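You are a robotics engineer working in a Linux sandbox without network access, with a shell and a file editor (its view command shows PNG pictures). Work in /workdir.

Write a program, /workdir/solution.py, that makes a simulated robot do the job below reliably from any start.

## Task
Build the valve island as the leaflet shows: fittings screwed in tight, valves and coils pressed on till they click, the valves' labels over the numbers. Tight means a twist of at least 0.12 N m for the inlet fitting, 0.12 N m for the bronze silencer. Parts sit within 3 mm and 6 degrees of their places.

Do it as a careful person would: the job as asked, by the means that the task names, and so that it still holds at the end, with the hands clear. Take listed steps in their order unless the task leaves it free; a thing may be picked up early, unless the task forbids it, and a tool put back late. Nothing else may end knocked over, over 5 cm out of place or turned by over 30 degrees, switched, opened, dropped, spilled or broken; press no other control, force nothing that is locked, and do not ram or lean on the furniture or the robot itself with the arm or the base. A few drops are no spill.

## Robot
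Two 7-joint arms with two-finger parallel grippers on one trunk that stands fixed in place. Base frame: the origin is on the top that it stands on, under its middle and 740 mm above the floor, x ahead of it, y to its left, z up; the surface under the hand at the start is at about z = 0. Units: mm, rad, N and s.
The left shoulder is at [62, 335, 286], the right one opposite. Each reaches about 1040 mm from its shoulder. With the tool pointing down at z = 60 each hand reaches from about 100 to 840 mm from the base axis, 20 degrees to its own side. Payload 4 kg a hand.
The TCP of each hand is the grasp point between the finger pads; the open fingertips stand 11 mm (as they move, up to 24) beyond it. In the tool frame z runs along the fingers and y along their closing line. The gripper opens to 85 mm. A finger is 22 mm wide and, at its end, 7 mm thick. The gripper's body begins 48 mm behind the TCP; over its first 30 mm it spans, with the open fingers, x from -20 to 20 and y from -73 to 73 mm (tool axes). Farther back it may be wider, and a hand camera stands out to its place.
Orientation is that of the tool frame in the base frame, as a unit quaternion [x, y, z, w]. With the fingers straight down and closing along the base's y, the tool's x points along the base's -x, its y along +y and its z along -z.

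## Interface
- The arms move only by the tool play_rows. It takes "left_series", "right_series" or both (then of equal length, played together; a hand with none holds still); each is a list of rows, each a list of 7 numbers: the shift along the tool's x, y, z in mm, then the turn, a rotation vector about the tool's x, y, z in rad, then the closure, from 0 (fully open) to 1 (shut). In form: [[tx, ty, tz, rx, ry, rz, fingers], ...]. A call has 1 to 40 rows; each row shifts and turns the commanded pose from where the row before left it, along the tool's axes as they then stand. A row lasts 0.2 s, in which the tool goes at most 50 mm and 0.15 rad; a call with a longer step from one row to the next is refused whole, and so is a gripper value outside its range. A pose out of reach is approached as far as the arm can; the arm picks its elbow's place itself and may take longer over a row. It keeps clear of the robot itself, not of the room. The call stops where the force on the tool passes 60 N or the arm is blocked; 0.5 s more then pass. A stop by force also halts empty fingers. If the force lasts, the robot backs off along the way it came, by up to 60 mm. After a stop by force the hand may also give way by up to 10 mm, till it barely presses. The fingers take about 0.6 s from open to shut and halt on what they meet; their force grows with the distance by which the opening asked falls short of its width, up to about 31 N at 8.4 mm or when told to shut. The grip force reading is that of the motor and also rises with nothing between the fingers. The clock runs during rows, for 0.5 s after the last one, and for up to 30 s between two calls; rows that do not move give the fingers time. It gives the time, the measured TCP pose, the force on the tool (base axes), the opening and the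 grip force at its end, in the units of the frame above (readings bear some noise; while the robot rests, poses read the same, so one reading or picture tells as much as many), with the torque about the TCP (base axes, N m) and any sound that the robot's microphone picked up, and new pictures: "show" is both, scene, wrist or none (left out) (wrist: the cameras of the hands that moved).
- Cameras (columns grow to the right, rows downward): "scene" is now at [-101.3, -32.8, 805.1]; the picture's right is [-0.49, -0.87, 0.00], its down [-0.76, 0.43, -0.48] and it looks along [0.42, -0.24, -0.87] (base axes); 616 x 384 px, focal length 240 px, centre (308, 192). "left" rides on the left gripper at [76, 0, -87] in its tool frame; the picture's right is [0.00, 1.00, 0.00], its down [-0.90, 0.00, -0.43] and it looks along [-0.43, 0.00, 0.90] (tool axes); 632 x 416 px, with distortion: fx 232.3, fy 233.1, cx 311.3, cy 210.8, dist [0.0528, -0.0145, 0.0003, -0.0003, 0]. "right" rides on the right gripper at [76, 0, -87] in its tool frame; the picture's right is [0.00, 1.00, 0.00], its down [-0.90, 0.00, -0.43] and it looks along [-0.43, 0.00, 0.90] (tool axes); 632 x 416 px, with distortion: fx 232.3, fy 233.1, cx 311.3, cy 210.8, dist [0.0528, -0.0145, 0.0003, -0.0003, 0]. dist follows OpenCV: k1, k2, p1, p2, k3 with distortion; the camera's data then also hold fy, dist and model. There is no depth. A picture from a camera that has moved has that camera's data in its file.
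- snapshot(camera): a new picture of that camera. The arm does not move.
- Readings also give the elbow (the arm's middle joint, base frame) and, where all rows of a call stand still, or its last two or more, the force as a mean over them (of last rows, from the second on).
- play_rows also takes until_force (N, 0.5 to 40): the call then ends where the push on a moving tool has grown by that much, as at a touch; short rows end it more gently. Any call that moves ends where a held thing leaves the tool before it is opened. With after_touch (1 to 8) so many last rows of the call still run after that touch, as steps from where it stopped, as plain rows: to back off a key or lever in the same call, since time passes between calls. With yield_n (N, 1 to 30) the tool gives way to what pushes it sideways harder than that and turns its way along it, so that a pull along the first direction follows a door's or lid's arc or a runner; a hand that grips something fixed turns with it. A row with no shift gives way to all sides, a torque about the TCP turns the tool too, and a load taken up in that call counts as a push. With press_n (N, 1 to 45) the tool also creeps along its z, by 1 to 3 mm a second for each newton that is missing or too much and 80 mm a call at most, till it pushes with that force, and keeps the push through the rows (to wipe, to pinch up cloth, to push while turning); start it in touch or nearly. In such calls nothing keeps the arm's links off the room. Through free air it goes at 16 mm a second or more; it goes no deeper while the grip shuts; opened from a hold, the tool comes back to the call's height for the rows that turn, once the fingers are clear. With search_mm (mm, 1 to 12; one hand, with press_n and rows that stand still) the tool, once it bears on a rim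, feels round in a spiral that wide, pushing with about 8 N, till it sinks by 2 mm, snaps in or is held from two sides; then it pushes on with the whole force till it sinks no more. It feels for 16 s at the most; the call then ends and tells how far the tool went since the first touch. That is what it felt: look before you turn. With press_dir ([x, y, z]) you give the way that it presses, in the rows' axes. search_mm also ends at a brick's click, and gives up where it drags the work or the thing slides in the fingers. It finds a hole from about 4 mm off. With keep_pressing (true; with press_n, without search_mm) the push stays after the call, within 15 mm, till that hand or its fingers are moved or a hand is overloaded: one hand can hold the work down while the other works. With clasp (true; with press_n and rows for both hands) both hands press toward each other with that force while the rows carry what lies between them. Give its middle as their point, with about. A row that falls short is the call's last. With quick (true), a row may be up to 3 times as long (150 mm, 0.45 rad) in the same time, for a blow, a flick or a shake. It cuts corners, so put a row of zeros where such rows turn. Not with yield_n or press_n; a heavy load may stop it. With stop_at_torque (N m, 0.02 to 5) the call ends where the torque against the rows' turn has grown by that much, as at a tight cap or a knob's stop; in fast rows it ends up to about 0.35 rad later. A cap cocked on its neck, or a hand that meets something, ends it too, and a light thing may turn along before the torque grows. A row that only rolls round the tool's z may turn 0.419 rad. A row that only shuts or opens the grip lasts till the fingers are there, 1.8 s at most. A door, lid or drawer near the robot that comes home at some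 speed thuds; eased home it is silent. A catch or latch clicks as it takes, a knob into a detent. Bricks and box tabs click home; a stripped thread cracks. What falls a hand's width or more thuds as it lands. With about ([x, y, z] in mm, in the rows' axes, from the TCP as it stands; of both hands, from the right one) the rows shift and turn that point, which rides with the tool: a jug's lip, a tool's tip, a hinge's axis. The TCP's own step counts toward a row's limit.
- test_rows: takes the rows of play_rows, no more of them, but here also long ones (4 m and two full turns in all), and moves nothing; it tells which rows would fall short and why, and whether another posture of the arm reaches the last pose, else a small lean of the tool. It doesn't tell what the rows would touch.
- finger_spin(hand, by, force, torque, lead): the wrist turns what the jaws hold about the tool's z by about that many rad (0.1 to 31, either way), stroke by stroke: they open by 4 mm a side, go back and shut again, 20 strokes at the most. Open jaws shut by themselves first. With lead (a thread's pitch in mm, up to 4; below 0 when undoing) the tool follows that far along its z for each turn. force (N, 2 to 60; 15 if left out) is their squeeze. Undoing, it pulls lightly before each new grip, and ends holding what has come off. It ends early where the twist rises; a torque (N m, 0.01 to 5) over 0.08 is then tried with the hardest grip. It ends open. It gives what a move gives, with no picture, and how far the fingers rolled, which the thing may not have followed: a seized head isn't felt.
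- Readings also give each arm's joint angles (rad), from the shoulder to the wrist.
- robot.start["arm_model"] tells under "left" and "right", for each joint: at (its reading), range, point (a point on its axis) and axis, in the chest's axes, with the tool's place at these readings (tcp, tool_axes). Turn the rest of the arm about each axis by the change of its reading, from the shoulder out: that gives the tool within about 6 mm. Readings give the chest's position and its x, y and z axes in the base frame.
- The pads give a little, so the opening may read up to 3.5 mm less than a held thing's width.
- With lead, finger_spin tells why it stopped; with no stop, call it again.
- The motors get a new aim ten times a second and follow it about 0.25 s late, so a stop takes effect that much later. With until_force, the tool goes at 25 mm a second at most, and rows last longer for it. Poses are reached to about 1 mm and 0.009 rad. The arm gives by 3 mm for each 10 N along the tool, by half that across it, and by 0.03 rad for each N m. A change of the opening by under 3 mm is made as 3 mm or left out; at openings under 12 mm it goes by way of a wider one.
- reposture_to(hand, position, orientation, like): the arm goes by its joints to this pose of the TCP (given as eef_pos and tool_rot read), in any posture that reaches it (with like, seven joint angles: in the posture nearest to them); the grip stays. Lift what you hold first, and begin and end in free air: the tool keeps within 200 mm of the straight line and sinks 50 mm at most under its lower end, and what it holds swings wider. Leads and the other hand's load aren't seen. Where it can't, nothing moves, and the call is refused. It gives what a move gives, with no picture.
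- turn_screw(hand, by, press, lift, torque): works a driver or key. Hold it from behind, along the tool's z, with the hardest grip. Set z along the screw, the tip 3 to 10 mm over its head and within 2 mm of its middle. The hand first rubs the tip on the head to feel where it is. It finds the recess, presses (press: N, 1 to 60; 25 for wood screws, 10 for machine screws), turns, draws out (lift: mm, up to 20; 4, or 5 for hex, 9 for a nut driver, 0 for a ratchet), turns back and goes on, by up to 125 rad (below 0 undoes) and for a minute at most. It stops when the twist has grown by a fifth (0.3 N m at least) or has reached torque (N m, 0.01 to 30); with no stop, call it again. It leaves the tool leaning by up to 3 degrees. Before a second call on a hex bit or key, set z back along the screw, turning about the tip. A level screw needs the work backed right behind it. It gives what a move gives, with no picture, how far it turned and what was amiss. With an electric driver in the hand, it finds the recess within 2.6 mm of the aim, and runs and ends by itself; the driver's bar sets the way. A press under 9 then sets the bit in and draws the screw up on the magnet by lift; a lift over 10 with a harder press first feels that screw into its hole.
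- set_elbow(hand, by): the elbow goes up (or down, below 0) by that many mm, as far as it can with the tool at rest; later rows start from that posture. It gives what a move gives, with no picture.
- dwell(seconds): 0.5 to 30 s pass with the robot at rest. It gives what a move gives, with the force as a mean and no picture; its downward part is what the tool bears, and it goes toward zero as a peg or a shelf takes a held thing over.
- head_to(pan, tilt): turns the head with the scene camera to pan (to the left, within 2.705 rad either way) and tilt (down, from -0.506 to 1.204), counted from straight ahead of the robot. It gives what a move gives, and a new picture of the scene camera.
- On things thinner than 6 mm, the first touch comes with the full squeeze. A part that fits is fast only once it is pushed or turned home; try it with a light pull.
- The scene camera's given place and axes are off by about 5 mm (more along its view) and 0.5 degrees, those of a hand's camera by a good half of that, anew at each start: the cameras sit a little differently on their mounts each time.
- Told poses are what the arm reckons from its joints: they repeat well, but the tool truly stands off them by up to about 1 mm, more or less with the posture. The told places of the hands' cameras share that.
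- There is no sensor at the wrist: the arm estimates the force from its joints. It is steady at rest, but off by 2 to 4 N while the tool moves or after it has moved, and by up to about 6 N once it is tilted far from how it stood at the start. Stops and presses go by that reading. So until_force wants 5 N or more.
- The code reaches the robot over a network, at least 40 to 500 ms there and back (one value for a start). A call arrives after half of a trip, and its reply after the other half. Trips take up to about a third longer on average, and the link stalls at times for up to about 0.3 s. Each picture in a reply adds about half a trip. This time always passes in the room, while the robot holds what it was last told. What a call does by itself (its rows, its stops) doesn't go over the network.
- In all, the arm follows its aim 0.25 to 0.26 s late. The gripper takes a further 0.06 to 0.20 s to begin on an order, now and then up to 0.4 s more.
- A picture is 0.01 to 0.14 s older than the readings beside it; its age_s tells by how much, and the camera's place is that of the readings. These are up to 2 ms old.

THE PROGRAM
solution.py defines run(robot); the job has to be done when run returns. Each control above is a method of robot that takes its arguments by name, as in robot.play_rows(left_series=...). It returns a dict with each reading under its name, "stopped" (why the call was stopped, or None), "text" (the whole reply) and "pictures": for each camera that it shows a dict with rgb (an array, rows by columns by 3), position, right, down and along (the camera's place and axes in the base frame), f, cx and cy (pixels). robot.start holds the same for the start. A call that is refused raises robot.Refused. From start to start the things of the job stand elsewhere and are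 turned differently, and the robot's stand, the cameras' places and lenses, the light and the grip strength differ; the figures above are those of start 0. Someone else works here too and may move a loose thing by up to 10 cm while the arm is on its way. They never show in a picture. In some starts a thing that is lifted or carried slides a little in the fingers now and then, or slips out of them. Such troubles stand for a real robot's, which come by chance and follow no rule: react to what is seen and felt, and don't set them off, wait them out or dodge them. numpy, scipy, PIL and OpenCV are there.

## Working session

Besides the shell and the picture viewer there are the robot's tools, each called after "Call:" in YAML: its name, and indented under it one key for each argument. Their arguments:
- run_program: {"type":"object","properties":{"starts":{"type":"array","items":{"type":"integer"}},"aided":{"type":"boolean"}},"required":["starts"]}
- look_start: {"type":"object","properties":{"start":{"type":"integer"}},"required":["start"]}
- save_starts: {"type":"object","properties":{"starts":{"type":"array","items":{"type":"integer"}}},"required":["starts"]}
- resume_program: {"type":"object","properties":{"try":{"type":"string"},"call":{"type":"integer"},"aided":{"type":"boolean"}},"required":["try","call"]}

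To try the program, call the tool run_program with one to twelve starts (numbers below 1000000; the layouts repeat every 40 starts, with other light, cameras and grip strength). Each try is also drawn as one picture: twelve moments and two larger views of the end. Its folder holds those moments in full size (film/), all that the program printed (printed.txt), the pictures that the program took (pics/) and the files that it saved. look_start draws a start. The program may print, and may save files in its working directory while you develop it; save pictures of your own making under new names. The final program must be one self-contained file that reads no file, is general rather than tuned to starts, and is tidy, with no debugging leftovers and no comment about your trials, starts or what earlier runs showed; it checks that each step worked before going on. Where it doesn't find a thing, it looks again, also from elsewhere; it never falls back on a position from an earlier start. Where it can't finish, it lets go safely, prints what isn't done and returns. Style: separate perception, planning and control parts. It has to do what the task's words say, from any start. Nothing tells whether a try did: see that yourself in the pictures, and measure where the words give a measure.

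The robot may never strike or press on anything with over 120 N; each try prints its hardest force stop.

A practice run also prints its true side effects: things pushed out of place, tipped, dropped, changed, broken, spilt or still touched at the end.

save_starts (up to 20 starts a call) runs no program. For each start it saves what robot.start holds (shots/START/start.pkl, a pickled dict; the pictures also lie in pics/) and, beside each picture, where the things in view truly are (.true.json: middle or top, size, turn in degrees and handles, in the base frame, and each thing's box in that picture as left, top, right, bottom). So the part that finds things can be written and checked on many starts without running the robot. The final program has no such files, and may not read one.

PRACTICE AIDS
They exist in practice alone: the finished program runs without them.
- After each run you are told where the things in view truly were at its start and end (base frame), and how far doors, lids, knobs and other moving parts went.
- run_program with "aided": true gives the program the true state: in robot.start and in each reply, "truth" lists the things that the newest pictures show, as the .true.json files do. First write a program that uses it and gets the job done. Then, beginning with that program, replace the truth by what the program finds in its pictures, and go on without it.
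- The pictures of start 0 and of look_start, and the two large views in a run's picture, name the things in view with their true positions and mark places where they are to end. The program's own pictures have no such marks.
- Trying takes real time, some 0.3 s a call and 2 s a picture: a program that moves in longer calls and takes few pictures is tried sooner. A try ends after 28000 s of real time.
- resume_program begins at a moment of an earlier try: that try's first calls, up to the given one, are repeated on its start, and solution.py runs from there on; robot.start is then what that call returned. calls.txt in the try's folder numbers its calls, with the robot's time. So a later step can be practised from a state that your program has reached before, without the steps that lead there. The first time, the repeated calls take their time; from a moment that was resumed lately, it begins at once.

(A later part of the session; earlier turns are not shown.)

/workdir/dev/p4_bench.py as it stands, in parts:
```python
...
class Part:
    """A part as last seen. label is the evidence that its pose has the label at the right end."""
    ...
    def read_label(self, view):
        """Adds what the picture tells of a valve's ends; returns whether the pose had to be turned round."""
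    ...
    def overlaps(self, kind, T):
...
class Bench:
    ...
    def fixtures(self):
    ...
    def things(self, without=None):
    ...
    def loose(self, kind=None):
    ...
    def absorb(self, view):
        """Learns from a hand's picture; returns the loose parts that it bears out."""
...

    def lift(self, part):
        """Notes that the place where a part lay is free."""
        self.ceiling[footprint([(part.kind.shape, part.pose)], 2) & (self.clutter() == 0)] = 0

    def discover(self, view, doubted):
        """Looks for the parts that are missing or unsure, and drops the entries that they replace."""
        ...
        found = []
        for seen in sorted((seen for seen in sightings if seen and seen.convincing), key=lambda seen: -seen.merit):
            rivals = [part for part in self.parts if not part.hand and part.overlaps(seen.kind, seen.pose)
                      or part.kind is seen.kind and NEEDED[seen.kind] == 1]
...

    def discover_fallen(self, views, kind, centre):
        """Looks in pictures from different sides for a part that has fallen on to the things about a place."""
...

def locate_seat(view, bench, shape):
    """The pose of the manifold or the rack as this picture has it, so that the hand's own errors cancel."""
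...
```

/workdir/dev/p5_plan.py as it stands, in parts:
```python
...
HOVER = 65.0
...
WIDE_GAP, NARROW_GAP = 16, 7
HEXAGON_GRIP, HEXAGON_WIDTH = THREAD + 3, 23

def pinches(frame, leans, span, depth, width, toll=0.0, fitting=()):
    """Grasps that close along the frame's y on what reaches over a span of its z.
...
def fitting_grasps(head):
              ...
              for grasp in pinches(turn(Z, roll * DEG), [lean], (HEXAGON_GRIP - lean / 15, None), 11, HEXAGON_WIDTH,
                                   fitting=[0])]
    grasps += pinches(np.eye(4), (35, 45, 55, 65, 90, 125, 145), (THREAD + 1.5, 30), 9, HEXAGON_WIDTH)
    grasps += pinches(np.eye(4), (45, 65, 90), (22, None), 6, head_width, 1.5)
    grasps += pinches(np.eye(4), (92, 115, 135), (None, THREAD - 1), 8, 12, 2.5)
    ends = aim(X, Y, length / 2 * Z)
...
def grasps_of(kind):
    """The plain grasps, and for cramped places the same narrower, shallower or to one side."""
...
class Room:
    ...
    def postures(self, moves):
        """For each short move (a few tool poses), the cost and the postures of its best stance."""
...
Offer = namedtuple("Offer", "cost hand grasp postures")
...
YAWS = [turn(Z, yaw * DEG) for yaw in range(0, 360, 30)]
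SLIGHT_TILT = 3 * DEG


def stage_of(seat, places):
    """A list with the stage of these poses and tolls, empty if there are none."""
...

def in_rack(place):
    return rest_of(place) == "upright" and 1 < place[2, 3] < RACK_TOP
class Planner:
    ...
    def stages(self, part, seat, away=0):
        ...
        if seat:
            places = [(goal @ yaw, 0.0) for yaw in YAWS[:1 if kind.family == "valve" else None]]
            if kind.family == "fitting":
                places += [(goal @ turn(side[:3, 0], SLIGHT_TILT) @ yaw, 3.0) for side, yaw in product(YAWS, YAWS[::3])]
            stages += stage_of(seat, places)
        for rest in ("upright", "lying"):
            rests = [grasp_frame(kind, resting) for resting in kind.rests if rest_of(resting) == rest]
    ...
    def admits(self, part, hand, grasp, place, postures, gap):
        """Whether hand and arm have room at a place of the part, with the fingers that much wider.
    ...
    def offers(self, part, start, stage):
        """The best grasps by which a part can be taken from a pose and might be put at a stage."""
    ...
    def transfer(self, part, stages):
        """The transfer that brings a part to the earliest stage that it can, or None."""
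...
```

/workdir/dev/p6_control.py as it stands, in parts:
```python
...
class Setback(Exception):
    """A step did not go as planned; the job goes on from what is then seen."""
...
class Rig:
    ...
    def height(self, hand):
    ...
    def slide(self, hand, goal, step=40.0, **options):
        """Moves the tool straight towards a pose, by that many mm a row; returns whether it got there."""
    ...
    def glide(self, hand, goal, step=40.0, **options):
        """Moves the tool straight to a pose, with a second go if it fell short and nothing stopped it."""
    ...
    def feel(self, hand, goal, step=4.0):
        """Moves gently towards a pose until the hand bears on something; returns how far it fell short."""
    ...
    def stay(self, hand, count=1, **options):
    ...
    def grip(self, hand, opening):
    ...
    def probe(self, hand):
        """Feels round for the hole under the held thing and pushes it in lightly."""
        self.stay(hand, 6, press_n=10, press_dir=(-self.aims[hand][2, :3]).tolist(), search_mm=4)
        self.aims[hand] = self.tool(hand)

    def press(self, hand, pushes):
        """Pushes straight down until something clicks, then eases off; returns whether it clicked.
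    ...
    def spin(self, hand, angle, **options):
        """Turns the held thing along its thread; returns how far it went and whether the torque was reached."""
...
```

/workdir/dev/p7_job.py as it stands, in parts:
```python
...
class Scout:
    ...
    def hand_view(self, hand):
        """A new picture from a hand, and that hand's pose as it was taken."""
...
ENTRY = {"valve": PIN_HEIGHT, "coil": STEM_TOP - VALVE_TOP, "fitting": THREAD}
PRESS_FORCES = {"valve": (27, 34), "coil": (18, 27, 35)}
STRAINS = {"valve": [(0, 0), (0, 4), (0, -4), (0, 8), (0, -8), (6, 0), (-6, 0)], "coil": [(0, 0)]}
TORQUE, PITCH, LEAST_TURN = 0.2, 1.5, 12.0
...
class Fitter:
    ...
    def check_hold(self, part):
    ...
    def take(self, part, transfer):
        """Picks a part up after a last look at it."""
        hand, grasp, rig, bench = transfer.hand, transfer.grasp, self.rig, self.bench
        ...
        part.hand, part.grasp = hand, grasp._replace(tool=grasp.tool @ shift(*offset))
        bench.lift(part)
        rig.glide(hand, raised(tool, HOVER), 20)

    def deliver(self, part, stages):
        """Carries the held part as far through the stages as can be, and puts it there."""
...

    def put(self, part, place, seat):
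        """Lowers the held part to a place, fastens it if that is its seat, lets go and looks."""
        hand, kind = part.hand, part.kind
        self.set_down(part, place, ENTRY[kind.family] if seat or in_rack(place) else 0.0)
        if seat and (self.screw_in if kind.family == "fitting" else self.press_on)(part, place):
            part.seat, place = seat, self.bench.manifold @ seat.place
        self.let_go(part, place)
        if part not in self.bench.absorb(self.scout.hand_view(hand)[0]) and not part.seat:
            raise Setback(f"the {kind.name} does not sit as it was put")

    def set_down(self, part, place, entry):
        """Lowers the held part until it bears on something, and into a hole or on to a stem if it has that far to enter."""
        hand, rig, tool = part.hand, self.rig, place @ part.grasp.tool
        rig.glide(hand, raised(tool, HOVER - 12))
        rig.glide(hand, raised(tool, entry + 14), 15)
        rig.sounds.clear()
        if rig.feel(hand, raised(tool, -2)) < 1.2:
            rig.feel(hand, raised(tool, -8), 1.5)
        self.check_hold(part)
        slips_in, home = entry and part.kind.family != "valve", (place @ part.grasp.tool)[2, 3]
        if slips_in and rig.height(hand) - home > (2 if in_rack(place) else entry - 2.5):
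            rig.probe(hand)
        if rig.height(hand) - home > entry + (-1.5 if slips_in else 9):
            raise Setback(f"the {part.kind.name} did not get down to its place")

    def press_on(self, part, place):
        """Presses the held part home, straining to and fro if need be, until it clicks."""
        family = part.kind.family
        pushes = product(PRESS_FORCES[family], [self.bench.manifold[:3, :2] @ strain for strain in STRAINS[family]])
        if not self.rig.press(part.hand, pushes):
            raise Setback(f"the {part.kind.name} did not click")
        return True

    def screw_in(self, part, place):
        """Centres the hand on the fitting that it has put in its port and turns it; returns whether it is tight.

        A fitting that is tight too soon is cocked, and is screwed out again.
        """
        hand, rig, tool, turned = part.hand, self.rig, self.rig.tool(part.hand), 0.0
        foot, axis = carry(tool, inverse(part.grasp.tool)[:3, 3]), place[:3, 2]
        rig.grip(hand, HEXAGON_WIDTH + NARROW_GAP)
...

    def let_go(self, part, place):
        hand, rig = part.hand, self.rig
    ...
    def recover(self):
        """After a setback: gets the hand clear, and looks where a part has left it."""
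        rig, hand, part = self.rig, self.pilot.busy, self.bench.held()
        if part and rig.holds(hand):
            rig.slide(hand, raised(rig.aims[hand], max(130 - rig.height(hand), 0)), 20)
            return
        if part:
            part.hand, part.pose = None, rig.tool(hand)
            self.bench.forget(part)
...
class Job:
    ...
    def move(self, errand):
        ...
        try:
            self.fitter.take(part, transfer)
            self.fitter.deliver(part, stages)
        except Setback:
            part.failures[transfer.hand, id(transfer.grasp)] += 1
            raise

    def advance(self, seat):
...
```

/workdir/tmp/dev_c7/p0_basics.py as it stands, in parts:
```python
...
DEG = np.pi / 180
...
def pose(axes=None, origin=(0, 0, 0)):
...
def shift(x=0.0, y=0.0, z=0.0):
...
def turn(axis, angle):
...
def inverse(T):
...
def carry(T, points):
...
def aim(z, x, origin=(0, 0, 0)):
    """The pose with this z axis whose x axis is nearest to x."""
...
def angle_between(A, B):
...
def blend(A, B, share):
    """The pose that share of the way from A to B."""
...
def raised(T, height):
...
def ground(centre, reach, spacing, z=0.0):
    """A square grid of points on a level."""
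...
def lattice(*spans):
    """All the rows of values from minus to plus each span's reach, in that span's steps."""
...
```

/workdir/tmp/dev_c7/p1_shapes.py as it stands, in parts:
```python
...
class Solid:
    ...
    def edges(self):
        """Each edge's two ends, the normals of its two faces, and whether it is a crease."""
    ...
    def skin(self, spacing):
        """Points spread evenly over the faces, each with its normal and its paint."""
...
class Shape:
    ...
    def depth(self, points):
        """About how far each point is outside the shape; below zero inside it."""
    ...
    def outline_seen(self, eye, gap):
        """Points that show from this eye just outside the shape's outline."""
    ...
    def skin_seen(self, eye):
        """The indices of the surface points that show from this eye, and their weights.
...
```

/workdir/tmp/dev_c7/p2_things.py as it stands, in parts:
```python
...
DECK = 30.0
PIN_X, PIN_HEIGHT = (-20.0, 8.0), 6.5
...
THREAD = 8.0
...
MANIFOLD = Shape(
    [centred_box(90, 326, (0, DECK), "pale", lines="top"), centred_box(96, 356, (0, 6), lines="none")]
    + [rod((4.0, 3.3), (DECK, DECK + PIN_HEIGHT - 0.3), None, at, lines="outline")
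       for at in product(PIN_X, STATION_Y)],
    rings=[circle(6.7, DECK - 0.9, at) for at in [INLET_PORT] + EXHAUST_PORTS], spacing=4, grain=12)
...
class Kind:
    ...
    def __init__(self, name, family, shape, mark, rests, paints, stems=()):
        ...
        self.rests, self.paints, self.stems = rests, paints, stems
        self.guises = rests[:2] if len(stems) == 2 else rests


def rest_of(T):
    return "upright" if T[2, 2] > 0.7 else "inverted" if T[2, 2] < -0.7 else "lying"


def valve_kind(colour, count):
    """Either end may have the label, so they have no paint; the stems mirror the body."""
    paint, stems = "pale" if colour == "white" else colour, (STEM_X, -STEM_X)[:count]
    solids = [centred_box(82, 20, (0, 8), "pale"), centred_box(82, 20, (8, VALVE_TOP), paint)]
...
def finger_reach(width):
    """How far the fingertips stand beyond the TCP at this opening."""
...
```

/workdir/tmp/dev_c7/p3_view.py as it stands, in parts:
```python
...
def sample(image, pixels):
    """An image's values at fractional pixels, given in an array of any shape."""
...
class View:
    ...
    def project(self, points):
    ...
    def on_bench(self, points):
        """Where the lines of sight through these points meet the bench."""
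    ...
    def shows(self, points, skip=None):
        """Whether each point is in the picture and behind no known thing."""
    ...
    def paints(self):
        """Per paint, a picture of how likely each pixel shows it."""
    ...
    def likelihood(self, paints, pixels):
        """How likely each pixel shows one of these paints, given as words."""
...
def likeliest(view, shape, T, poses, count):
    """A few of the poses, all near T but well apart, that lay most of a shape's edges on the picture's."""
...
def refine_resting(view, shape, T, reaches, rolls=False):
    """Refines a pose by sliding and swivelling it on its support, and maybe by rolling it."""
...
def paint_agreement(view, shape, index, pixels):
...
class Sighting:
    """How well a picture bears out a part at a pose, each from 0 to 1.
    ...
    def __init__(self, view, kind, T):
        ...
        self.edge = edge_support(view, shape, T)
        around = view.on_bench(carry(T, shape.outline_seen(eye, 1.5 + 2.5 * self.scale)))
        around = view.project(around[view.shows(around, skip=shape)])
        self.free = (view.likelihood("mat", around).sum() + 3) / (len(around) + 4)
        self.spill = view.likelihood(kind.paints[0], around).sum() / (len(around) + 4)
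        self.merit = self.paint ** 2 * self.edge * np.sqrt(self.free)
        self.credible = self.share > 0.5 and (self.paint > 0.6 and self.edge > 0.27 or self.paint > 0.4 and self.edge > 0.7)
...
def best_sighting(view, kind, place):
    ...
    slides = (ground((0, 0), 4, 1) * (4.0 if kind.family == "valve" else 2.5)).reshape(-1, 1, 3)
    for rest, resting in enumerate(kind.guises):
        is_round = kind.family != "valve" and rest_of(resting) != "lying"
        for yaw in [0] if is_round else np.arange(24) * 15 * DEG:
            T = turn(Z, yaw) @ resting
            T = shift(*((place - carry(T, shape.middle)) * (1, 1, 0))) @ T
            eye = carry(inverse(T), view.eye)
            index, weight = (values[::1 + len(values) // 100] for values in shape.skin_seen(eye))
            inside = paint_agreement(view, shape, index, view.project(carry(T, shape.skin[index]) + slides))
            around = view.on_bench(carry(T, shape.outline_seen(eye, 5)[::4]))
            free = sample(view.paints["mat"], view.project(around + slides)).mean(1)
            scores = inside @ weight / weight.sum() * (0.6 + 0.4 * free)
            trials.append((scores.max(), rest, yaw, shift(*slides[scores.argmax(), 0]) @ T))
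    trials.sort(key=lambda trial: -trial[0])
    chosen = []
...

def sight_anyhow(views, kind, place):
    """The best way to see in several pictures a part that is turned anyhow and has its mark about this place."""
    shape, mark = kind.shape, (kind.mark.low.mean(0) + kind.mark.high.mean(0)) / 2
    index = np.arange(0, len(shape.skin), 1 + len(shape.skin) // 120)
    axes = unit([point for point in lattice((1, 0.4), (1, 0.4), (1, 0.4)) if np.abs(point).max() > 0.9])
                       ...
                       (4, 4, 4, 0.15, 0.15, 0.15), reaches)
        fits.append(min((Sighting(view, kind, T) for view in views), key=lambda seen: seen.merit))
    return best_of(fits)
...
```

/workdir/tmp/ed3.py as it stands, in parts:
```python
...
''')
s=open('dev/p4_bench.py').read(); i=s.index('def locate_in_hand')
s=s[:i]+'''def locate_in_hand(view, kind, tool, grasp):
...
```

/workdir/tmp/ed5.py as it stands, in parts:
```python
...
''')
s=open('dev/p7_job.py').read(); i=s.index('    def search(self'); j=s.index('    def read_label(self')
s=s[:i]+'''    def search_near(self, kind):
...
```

```bash
cd /workdir && export OMP_NUM_THREADS=1 && python - <<'E'
import sys; sys.path.insert(0,'tmp'); from sub import sub
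# perception
sub('p2','''        self.guises = rests[:2] if len(stems) == 2 else rests
''','''        self.guises = rests[:2] if len(stems) == 2 else rests
        self.mark_middle = (mark.low.mean(0) + mark.high.mean(0)) / 2

    def turned_guises(self, step):
        """Each guise at every bearing that looks different, so many degrees apart, with the guise's number."""
        for number, resting in enumerate(self.guises):
            is_round = self.family != "valve" and rest_of(resting) != "lying"
            for yaw in [0] if is_round else np.arange(0, 360, step) * DEG:
                yield number, yaw, turn(Z, yaw) @ resting
''')
sub('p3','''    for rest, resting in enumerate(kind.guises):
        is_round = kind.family != "valve" and rest_of(resting) != "lying"
        for yaw in [0] if is_round else np.arange(24) * 15 * DEG:
            T = turn(Z, yaw) @ resting
            T = shift(*((place - carry(T, shape.middle)) * (1, 1, 0))) @ T
            eye = carry(inverse(T), view.eye)
            index, weight = (values[::1 + len(values) // 100] for values in shape.skin_seen(eye))
            inside = paint_agreement(view, shape, index, view.project(carry(T, shape.skin[index]) + slides))
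            around = view.on_bench(carry(T, shape.outline_seen(eye, 5)[::4]))
            free = sample(view.paints["mat"], view.project(around + slides)).mean(1)
            scores = inside @ weight / weight.sum() * (0.6 + 0.4 * free)
            trials.append((scores.max(), rest, yaw, shift(*slides[scores.argmax(), 0]) @ T))
''','''    for rest, yaw, T in kind.turned_guises(15):
        T = shift(*(place - carry(T, shape.middle))[:2]) @ T
        eye = carry(inverse(T), view.eye)
        index, weight = (values[::1 + len(values) // 100] for values in shape.skin_seen(eye))
        inside = paint_agreement(view, shape, index, view.project(carry(T, shape.skin[index]) + slides))
        beyond = view.on_bench(carry(T, shape.outline_seen(eye, 5)[::4]))
        free = sample(view.paints["mat"], view.project(beyond + slides)).mean(1)
        scores = inside @ weight / weight.sum() * (0.6 + 0.4 * free)
        trials.append((scores.max(), rest, yaw, shift(*slides[scores.argmax(), 0]) @ T))
''')
sub('p3','''        around = view.on_bench(carry(T, shape.outline_seen(eye, 1.5 + 2.5 * self.scale)))
        around = view.project(around[view.shows(around, skip=shape)])
        self.free = (view.likelihood("mat", around).sum() + 3) / (len(around) + 4)
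        self.spill = view.likelihood(kind.paints[0], around).sum() / (len(around) + 4)
''','''        beyond = view.on_bench(carry(T, shape.outline_seen(eye, 1.5 + 2.5 * self.scale)))
        beyond = view.project(beyond[view.shows(beyond, skip=shape)])
        self.free = (view.likelihood("mat", beyond).sum() + 3) / (len(beyond) + 4)
        self.spill = view.likelihood(kind.paints[0], beyond).sum() / (len(beyond) + 4)
''')
sub('p3','''def sight_anyhow(views, kind, place):
    """The best way to see in several pictures a part that is turned anyhow and has its mark about this place."""
    shape, mark = kind.shape, (kind.mark.low.mean(0) + kind.mark.high.mean(0)) / 2
''','''def weakest_sighting(views, kind, T):
    return min((Sighting(view, kind, T) for view in views), key=lambda seen: seen.merit)


def sight_on_deck(views, kind, place, reach):
    """The best way to see in several pictures a part on the manifold's deck or pins, with its mark near a place."""
    slides, fits = np.array([shift(*step) for step in lattice((reach, 2), (reach, 2))]), []
    for (_, _, T), level in product(kind.turned_guises(10), (DECK, DECK + PIN_HEIGHT)):
        T = shift(*(place - carry(T, kind.mark_middle))[:2], level) @ T
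        T, = likeliest(views[0], kind.shape, T, slides @ T, 1)
        fits.append(weakest_sighting(views, kind, refine_resting(views[0], kind.shape, T, (3, 2))))
    fits.sort(key=lambda seen: -seen.merit)
    return best_of(weakest_sighting(views, kind, polished(views[0], seen).pose) for seen in fits[:5])


def sight_anyhow(views, kind, place):
    """The best way to see in several pictures a part that is turned anyhow and has its mark about this place."""
    shape, mark = kind.shape, kind.mark_middle
''')
sub('p3','''        fits.append(min((Sighting(view, kind, T) for view in views), key=lambda seen: seen.merit))''','''        fits.append(weakest_sighting(views, kind, T))''')
sub('p4','''        for seen in sorted((seen for seen in sightings if seen and seen.convincing), key=lambda seen: -seen.merit):
''','''        sightings = [seen for seen in sightings if seen and seen.convincing and self.is_possible(seen)]
        for seen in sorted(sightings, key=lambda seen: -seen.merit):
''')
sub('p4','''    def discover(self, view, doubted):''','''    def is_possible(self, seen):
        """Whether a sighting keeps out of the bench and the manifold."""
        points = carry(inverse(self.manifold) @ seen.pose, seen.kind.shape.skin)
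        return np.mean(np.minimum(MANIFOLD.depth(points), points[:, 2]) < -4) < 0.1

    def discover(self, view, doubted):''')
s=open('dev/p4_bench.py').read(); a=s.index('    def discover_fallen'); b=s.index('def locate_seat')
s=s[:a]+'''    def paint_clusters(self, views, kind, centre):
        """The places about a centre where pictures from different sides all show the paint of a kind's mark."""
        cells, paint = np.stack([ground(centre, 120, 4, z) for z in range(10, 100, 4)]), kind.mark.paint
        alike = [(part.kind.shape, part.pose) for part in self.parts if part.kind.mark.paint == paint]
        alike += [(shape, T) for shape, T in self.fixtures() if shape.solids[0].paint == paint]
        hull, places = np.ones(cells.shape[:-1]), []
        for view in map(copy, views):
            view.things = alike
            hull *= view.likelihood(paint, view.project(cells)) * view.shows(view.on_bench(cells))
        hull = gaussian_filter(hull, 1.2)
        while hull.max() > 0.12 and len(places) < 5:
            place = cells.reshape(-1, 3)[hull.argmax()]
            for _ in range(3):
                near = np.linalg.norm(cells - place, axis=-1) < kind.shape.radius
                place = np.average(cells[near], 0, hull[near] ** 2)
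            hull[near] = 0
            places.append(place)
        return places

    def discover_fallen(self, views, kind, centre):
        """Looks in pictures from different sides for a part that has fallen on to the things about a place.

        A part of the manifold's own paint is sought all over the deck, by its edges.
        """
        places, reach = self.paint_clusters(views, kind, centre), 12
        sightings = [sight_anyhow(views, kind, place) for place in places]
        if kind.mark.paint == MANIFOLD.solids[0].paint:
            places, reach = [centre + y * self.manifold[:3, 1] for y in (-55, 0, 55)], 30
        sightings += [sight_on_deck(views, kind, place, reach) for place in places
                      if place[2] > DECK and MANIFOLD.depth(carry(inverse(self.manifold), (*place[:2], DECK))) < 15]
        best = best_of(seen for seen in sightings if seen.credible and seen.merit > 0.2 and self.is_possible(seen)
                       and not any(part.overlaps(kind, seen.pose) for part in self.parts))
        if best:
            self.parts.append(Part(best))
            for view in views:
                self.parts[-1].read_label(view)


'''+s[b:]
open('dev/p4_bench.py','w').write(s)
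# slight lean by the grasp
sub('p5','''                                   fitting=[0])]
''','''                                   fitting=[0])]
    grasps += [grasp for roll in range(0, 360, 30) for grasp in pinches(
        turn(Z, roll * DEG), [SLIGHT_LEAN], (HEXAGON_GRIP, None), 11, HEXAGON_WIDTH, 3.0, fitting=[SLIGHT_LEAN])]
''')
sub('p5','''HEXAGON_GRIP, HEXAGON_WIDTH = THREAD + 3, 23''','''HEXAGON_GRIP, HEXAGON_WIDTH, SLIGHT_LEAN = THREAD + 3, 23, 3''')
sub('p5','''SLIGHT_TILT = 3 * DEG
''','')
sub('p5','''            places = [(goal @ yaw, 0.0) for yaw in YAWS[:1 if kind.family == "valve" else None]]
            if kind.family == "fitting":
                places += [(goal @ turn(side[:3, 0], SLIGHT_TILT) @ yaw, 3.0) for side, yaw in product(YAWS, YAWS[::3])]
            stages += stage_of(seat, places)
''','''            stages += stage_of(seat, [(goal @ yaw, 0.0) for yaw in YAWS[:1 if kind.family == "valve" else None]])
''')
sub('p5','''def in_rack(place):''','''def in_port(part, transfer):
    """Whether a fitting already stands in the port to which it is to go."""
    offset = part.pose[:3, 3] - transfer.place[:3, 3]
    return bool(transfer.seat) and part.kind.family == "fitting" and (np.abs(offset) < (3, 3, THREAD - 1)).all()


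def screwing_pose(tool, fitting):
    """The tool pose for turning a fitting: centred on its hexagon, and leaning no more than slightly."""
    upright = aim(-Z, tool[:3, 0], tool[:3, 3])
    axes = blend(upright, tool, SLIGHT_LEAN * DEG / max(angle_between(upright, tool), SLIGHT_LEAN * DEG))
    return pose(axes[:3, :3], fitting[:3, 3] + HEXAGON_GRIP * Z) @ shift(z=-finger_reach(HEXAGON_WIDTH))


def in_rack(place):''')
sub('p6','''        """Feels round for the hole under the held thing and pushes it in lightly."""
        self.stay(hand, 6, press_n=10, press_dir=(-self.aims[hand][2, :3]).tolist(), search_mm=4)
        self.aims[hand] = self.tool(hand)
''','''        """Feels round for the hole under the held thing and pushes it in lightly; returns whether it felt one."""
        reply = self.stay(hand, 6, press_n=10, press_dir=(-self.aims[hand][2, :3]).tolist(), search_mm=4)
        self.aims[hand] = self.tool(hand)
        return "sank" in (reply["stopped"] or "")
''')
s=open('dev/p7_job.py').read(); a=s.index('    def put(self'); b=s.index('    def let_go')
s=s[:a]+'''    def put(self, part, place, seat):
        self.set_down(part, place, ENTRY[part.kind.family] if seat or in_rack(place) else 0.0)
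        self.leave(part, place, seat)

    def set_down(self, part, place, entry):
        """Lowers the held part until it bears on something, and into a hole or on to a stem if it has that far to enter."""
        hand, rig, tool = part.hand, self.rig, place @ part.grasp.tool
        rig.glide(hand, raised(tool, HOVER - 12))
        rig.glide(hand, raised(tool, entry + 14), 15)
        rig.sounds.clear()
        if rig.feel(hand, raised(tool, -2)) < 1.2:
            rig.feel(hand, raised(tool, -8), 1.5)
        self.check_hold(part)
        home, allowance = (place @ part.grasp.tool)[2, 3], entry + 9
        if entry and part.kind.family != "valve":
            is_in = rig.height(hand) - home < (2 if in_rack(place) else entry - 2.5) or rig.probe(hand)
            allowance = entry + (1 if is_in else -1.5)
        if rig.height(hand) - home > allowance:
            raise Setback(f"the {part.kind.name} did not get down to its place")

    def leave(self, part, place, seat):
        """Fastens the held part if it is at its seat, lets go and looks."""
        hand, kind = part.hand, part.kind
        if seat and (self.screw_in if kind.family == "fitting" else self.press_on)(part):
            part.seat, place = seat, self.bench.manifold @ seat.place
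        self.let_go(part, place)
        if part not in self.bench.absorb(self.scout.hand_view(hand)[0]) and not part.seat:
            raise Setback(f"the {kind.name} does not sit as it was put")

    def press_on(self, part):
        """Presses the held part home, straining to and fro if need be, until it clicks."""
        family = part.kind.family
        pushes = product(PRESS_FORCES[family], [self.bench.manifold[:3, :2] @ strain for strain in STRAINS[family]])
        if not self.rig.press(part.hand, pushes):
            raise Setback(f"the {part.kind.name} did not click")
        return True

    def screw_in(self, part):
        """Centres the hand on the fitting that it holds in its port and turns it; returns whether it is tight.

        A fitting that is tight too soon is cocked, and is screwed out again.
        """
        hand, rig, tool, turned = part.hand, self.rig, self.rig.tool(part.hand), 0.0
        rig.grip(hand, HEXAGON_WIDTH + NARROW_GAP)
        rig.glide(hand, screwing_pose(tool, tool @ inverse(part.grasp.tool)), 4)
        for _ in range(4):
            angle, is_tight = rig.spin(hand, 31, torque=TORQUE, lead=PITCH)
            turned += angle
            if is_tight and turned < LEAST_TURN:
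                rig.spin(hand, -turned - 7, torque=2 * TORQUE, lead=-PITCH)
            if is_tight:
                return turned >= LEAST_TURN
        return False

'''+s[b:]
open('dev/p7_job.py','w').write(s)
sub('p7','''        """Picks a part up after a last look at it."""''','''        """Grips a part after a last look at it."""''')
sub('p7','''        bench.lift(part)
        rig.glide(hand, raised(tool, HOVER), 20)
''','''
    def lift(self, part):
        self.bench.lift(part)
        self.rig.glide(part.hand, raised(self.rig.aims[part.hand], HOVER), 20)
''')
sub('p7','''            self.fitter.take(part, transfer)
            self.fitter.deliver(part, stages)
''','''            self.fitter.take(part, transfer)
            if in_port(part, transfer) and part.failures.total() % 3 < 2:
                return self.fitter.leave(part, part.pose, transfer.seat)
            self.fitter.lift(part)
            self.fitter.deliver(part, stages)
''')
sub('p7','''        """After a setback: gets the hand clear, and looks where a part has left it."""''','''        """After a setback: lifts a held part, or else gets the hand clear and looks."""''')
sub('p7','''            rig.slide(hand, raised(rig.aims[hand], max(130 - rig.height(hand), 0)), 20)
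            return
''','''            rig.slide(hand, raised(rig.aims[hand], max(130 - rig.height(hand), 0)), 20)
            if not rig.state["stopped"]:
                return
''')
E
cat > tmp/d6.py <<'E'
import sys; sys.path.insert(0,'/workdir/tmp')
from ds import *
CASES=[(6002,(680,682),'white valve',85),(6002,(676,678),'white valve',-85),(6503,(632,634),'orange valve',-85),(6506,(353,355),'blue valve',85),(6506,(349,351),'blue valve',-85),(6503,(459,461),'yellow valve',-85),(6002,(397,401),'silencer',-85),(6506,(245,247),'white valve',85),(6506,(241,243),'white valve',-85)]
def f(c):
    s,ns,name,y=c
    ds=[V(f'runs/027_start{s}/v{n:04d}.pkl') for n in ns]; arms=arms_of(s); b=bench_of(ds[-1],arms); kind=KIND[name]
    t=[t['centre'] for t in ds[0]['truth'] if name in t['name']]
    b.parts=[p for p in b.parts if p.kind is not kind or p.seat]; vs=[mkview(d,arms,b.things()) for d in ds]; t0=time.time()
    b.discover_fallen(vs,kind,carry(b.manifold,(0,y,45)))
    print(s,name,t,[(p.middle,p.pose[:3,2],round(p.merit,2)) for p in b.loose(kind)],'%.0fs'%(time.time()-t0),flush=True)
from multiprocessing import Pool
cv2.setNumThreads(1); Pool(2).map(f,CASES,1)
E
python tmp/d6.py
```

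```text
6002 white valve [[268.0, -2.0, 40.0]] [(array([268.32,  -2.95,  40.  ]), array([-0.04, -1.  ,  0.  ]), np.float64(0.34))] 56s
6002 white valve [[268.0, -2.0, 40.0]] [(array([293.67, -46.72,  40.  ]), array([-1.  , -0.01,  0.  ]), np.float64(0.22))] 57s
6506 blue valve [[254.0, 120.0, 54.0]] [(array([254.42, 120.7 ,  53.  ]), array([0., 0., 1.]), np.float64(0.25))] 27s
6503 orange valve [[257.0, -75.0, 61.0]] [(array([256.19, -74.29,  59.5 ]), array([0., 0., 1.]), np.float64(0.43))] 36s
6503 yellow valve [[248.0, -21.0, 54.0]] [(array([247.87, -20.68,  53.  ]), array([0., 0., 1.]), np.float64(0.38))] 29s
6002 silencer [[290.0, -173.0, 44.0], [226.0, -151.0, 52.0]] [(array([ 226.14, -151.32,   51.75]), array([0., 0., 1.]), np.float64(0.26))] 10s
6506 blue valve [[254.0, 120.0, 54.0]] [(array([254.17, 121.1 ,  53.  ]), array([0., 0., 1.]), np.float64(0.28))] 52s
6506 white valve [[302.0, 72.0, 34.0]] [] 56s
6506 white valve [[302.0, 72.0, 34.0]] [] 65s
```

```bash
cd /workdir && export OMP_NUM_THREADS=1 && python - <<'E'
import sys; sys.path.insert(0,'tmp'); from sub import sub
sub('p4','''        best = best_of(seen for seen in sightings if seen.credible and seen.merit > 0.2 and self.is_possible(seen)
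                       and not any''','''        best = best_of(seen for seen in sightings if seen.credible and seen.merit > 0.2 and seen.edge > 0.35
                       and self.is_possible(seen) and not any''')
sub('p5','''(np.abs(offset) < (3, 3, THREAD - 1)).all()''','''(np.abs(offset) < (3, 3, THREAD + 3)).all()''')
sub('p5','''        frame, grasps, offers = grasp_frame(part.kind, start), grasps_of(part.kind), []
''','''        frame, grasps, offers = grasp_frame(part.kind, start), grasps_of(part.kind), []
''')
sub('p5','''            sound = (Offer(costs[k], hand, grasps[k], postures[k]) for k in np.argsort(costs) if np.isfinite(costs[k])
                     and self.admits(part, hand, grasps[k], frame, postures[k], grasps[k].gap))
            offers += islice(sound, 8 if stage.seat else 6)
        return offers
''','''            styles = Counter()
            for k in np.argsort(costs)[:np.isfinite(costs).sum()]:
                style = style_of(part.kind, grasps[k])
                if styles[style] < 2 and self.admits(part, hand, grasps[k], frame, postures[k], grasps[k].gap):
                    styles[style] += 1
                    offers.append(Offer(costs[k], hand, grasps[k], postures[k]))
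                if styles.total() == (8 if stage.seat else 6):
                    break
        return offers
''')
sub('p5','''def grasp_frame(kind, T):''','''def style_of(kind, grasp):
    """What tells grasps apart, but for the side from which they take a round part."""
    return (*grasp.tool[slice(3) if kind.family == "valve" else 2].round(2).flat, grasp.gap)


def grasp_frame(kind, T):''')
E
cat tmp/c2.py; ls tmp/benches.pkl; python -c "
import pickle; print(sorted(pickle.load(open('tmp/benches.pkl','rb'))))"
```

```text
import sys; sys.path.insert(0,'/workdir/tmp')
from ds import *
def simulate(s,d,verbose=False):
    arms=arms_of(s); b=bench_of(d,arms); J={h:a.parked(np.zeros(7)) for h,a in arms.items()}; busy='right'; out=[]; t0=time.process_time(); way=0
    def go(trip):
        nonlocal busy,way
        P=Planner(arms,b,dict(J),busy)
        if busy!=trip.hand:
            t=P.parking(busy); r=P.route(t)
            if not r: out.append('NOPARK')
            J[busy]=t.posture; busy=trip.hand; P=Planner(arms,b,dict(J),busy)
        r=P.route(trip) or (out.append('tight'),P.route(trip,3))[1]
        if not r: out.append('NOROUTE')
        else: way+=sum(sweep(x,y) for x,y in zip(r.postures,r.postures[1:])); 
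        if r and verbose: print('   route',r.rise,len(r.postures),r.drop,trip.posture)
        J[busy]=trip.posture
    for seat in SEATS:
        if not b.loose(seat.kind): continue
        o=seat.kind.name[0]+':'
        for k in range(6):
            P=Planner(arms,b,dict(J),busy); tool=arms[busy].forward(J[busy])[0][0]; tr=None
            parts=sorted(b.loose(seat.kind),key=lambda p:(rest_of(p.pose)!='upright',distance(p.pose,tool)))
            for part in parts:
                stages=P.stages(part,seat); tr=P.transfer(part,stages)
                if tr: break
            if not tr:
                e=next(filter(None,map(P.clearing,parts)),None)
                if not e: o+='STUCK%s'%parts[0].middle.round().tolist(); break
                part,stages,tr=e; o+='[clear %s]'%part.kind.name
            g=tr.grasp; T=grasp_frame(part.kind,part.pose)@g.tool
            if verbose: print(part.kind.name,part.middle,tr.hand,'z',T[:3,2],'->',tr.place[:3,3],rest_of(tr.place),'cost %.1f'%tr.cost)
            go(Trip(tr.hand,T@shift(z=-HOVER),tr.pick_postures[1],hand_points(g.width+g.gap),None)); J[busy]=tr.pick_postures[2]
            part.hand,part.grasp=tr.hand,g; b.lift(part); b.bare|=footprint([(part.kind.shape,part.pose)],2)
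            t2=Planner(arms,b,dict(J),busy).delivery(part,stages)
            if not t2: o+='NODELIVERY'; t2=tr
            go(Trip(t2.hand,raised(t2.place@g.tool,HOVER),t2.put_postures[2],load_points(part.kind,g),part)); J[busy]=t2.put_postures[1]
            part.hand,part.pose,part.seat=None,t2.place,t2.seat
            o+=tr.hand[0].upper()+('' if t2.seat else 'r' if in_rack(t2.place) else rest_of(t2.place)[0])+('%d'%round(np.arccos(-T[2,2])/DEG) if T[2,2]>-.999 else '')+('*' if g.gap<10 else '')+('w%d'%g.width if g.width not in (9,20,22,23) else '')
            if t2.seat: break
        out.append(o)
    return '%d cpu %.0f way %.0f '%(s,time.process_time()-t0,way)+' '.join(out)
def one(a): r=simulate(*a); print(r,flush=True)
if __name__=='__main__':
    from multiprocessing import Pool
    cv2.setNumThreads(1); B=L('tmp/benches.pkl')
    if len(sys.argv)>1: print(simulate(int(sys.argv[1]),B[int(sys.argv[1])],True))
    else: Pool(2).map(one,list(B.items()),1)
tmp/benches.pkl
[40, 41, 44, 45, 47, 52, 53, 54, 55, 66]
```

```bash
cd /workdir && export OMP_NUM_THREADS=1 && cat > tmp/c11.py <<'E'
import sys; sys.path.insert(0,'/workdir/tmp')
from c2 import *
B={}
for f in sorted(glob.glob('runs/0*/bench.pkl')):
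    r=f.split('/')[1]
    if int(r[:3])>=21: s=int(r.split('start')[1]); B[s%40]=(s,L(f))
if len(sys.argv)>1: B={k:v for k,v in B.items() if str(k) in sys.argv[1:]}
from multiprocessing import Pool
cv2.setNumThreads(1); Pool(2).map(one,[B[k] for k in sorted(B)],1)
E
timeout 570 python tmp/c11.py 0 1 4 7 14 15 16 36 21 27
```

```text
120 cpu 30 way 74 i:Rr25*R s:Rr42*R s:Rl7Ru32*R3 w:Ru35R15 b:LlLu45L y:Llw26Lu35L g:Lu25R15 o:Ru45R15 c:R30 c:R15 c:R15 c:R15 c:Ru45R15 c:R15 c:R15 c:R15 c:R15
81 cpu 42 way 86 i:RlLr55R s:Lr32L s:Ll17w44Lr32L r:Lu45L w:Ll45w26Lu45L b:Lu55L y:Lu35L g:Lu35L o:Llw26Lu35R15 c:R15 c:Ru15*R c:R c:R15 c:R30 c:R15 c:R15 c:R30
124 cpu 28 way 78 s:Lr32L w:Lu45L30 b:Ru35R30 y:Ll45w26Lu45L15 g:Ll25w26Lu35L o:Ll*w26Lu35L15 c:L15 c:R c:R15 c:R c:R15 c:L15 c:R30 c:R30 c:R15
87 cpu 46 way 88 i:Ru45L s:Rl7Rr32R s:Rr32*w17R r:Rl12Ru35R15 w:Ru25R15 b:Rlw26Ru35R15 y:Rl25w26Ru25R15 g:Rl45w26Ru45R15 o:Rl45w26Ru35*R15 c:R15 c:R15 c:R15 c:R15 c:R15 c:R15 c:R15 c:R15 c:R15
95 cpu 32 way 83 i:Rr25*w19R s:Rr62R s:Rl31w44Rr42R r:Ru45R w:Rl25w26Ru35R b:Rl25w26Lu35L15 y:Lu25*L15 g:Llw26Ru45R o:Lu25L15 c:L15 c:L15 c:L c:L c:L c:L c:L c:L c:L15
134 cpu 82 way 107 i:Rl35Rr25R s:Rr32L s:Ll7Lr42L r:Ll25w26Ru25R w:Rlw26Ru35L b:Lu25L y:Lu25L g:Ru25R15 o:Rl25w26Lu25L c:Lu15*L c:Ru15*R c:L c:L c:L c:L c:L15 c:L30 c:R15
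56 cpu 27 way 95 i:Rr35R s:Rr62R3 s:Rl7Ru32L r:Lu25L15 w:Lu35L b:Rl25w26Lu35L y:Lu35L g:Ll25w26Ru35R15 o:Rlw26Ru35R15 c:L c:L c:L c:L c:L c:L15 c:L15 c:R15 c:R30
101 cpu 60 way 104 i:Rr45R s:Rr32L s:Lr62*L r:Ru35R w:Rlw26Ru25*R b:Ru25R y:Ru45R15 g:Ll25*w26Lu25L o:Ru35L c:Lu15*L c:L c:L c:L15 c:L c:L30 c:L c:L c:R15
107 cpu 54 way 109 i:Rr35*R s:Ll28Rr62R s:Rl7Rr32L r:Llw26Lu35L w:Ru25R b:Lu35L y:Rl25w26Ru45R g:Lu35L15 o:Lu45L15 c:L c:Ru45R c:R15 c:R15 c:R30 c:R15 c:R15 c:L15 c:L15
116 cpu 28 way 97 i:Rr35R s:Rl28Lr52R3 s:Ru32L3 r:Lu25L w:Rlw26Ru25R b:Ru45R15 y:Ru35*L g:Lu25L o:Lu45L c:Ru15*R15 c:L c:L30 c:L15 c:R15 c:R30 c:R15 c:R30 c:R15
```

```bash
cd /workdir && ls && wc -l dev/*.py && cat build.sh && ls runs | tail -15
```

```text
__pycache__
build.sh
dev
pics
runs
shots
solution.py
start0
tmp
    31 dev/e1.py
    39 dev/e2.py
    24 dev/e3.py
     9 dev/e4.py
    23 dev/e5.py
    22 dev/e6.py
    30 dev/g1.py
   114 dev/p0_basics.py
   143 dev/p1_shapes.py
   261 dev/p2_things.py
   463 dev/p3_view.py
   344 dev/p4_bench.py
   504 dev/p5_plan.py
   175 dev/p6_control.py
   424 dev/p7_job.py
    44 dev/x0.py
    67 dev/x1.py
    83 dev/z_debug.py
  2800 total
#!/bin/sh
# ./build.sh [debug]
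cd /workdir
cat dev/p[0-9]*.py > solution.py
[ "$1" = debug ] && cat dev/z_debug.py >> solution.py
python3 -m py_compile solution.py
026_start87
026_start94
026_start95
027_start120
027_start124
027_start134
027_start48
027_start49
027_start50
027_start51
027_start56
027_start6002
027_start6503
027_start6506
027_start68
```

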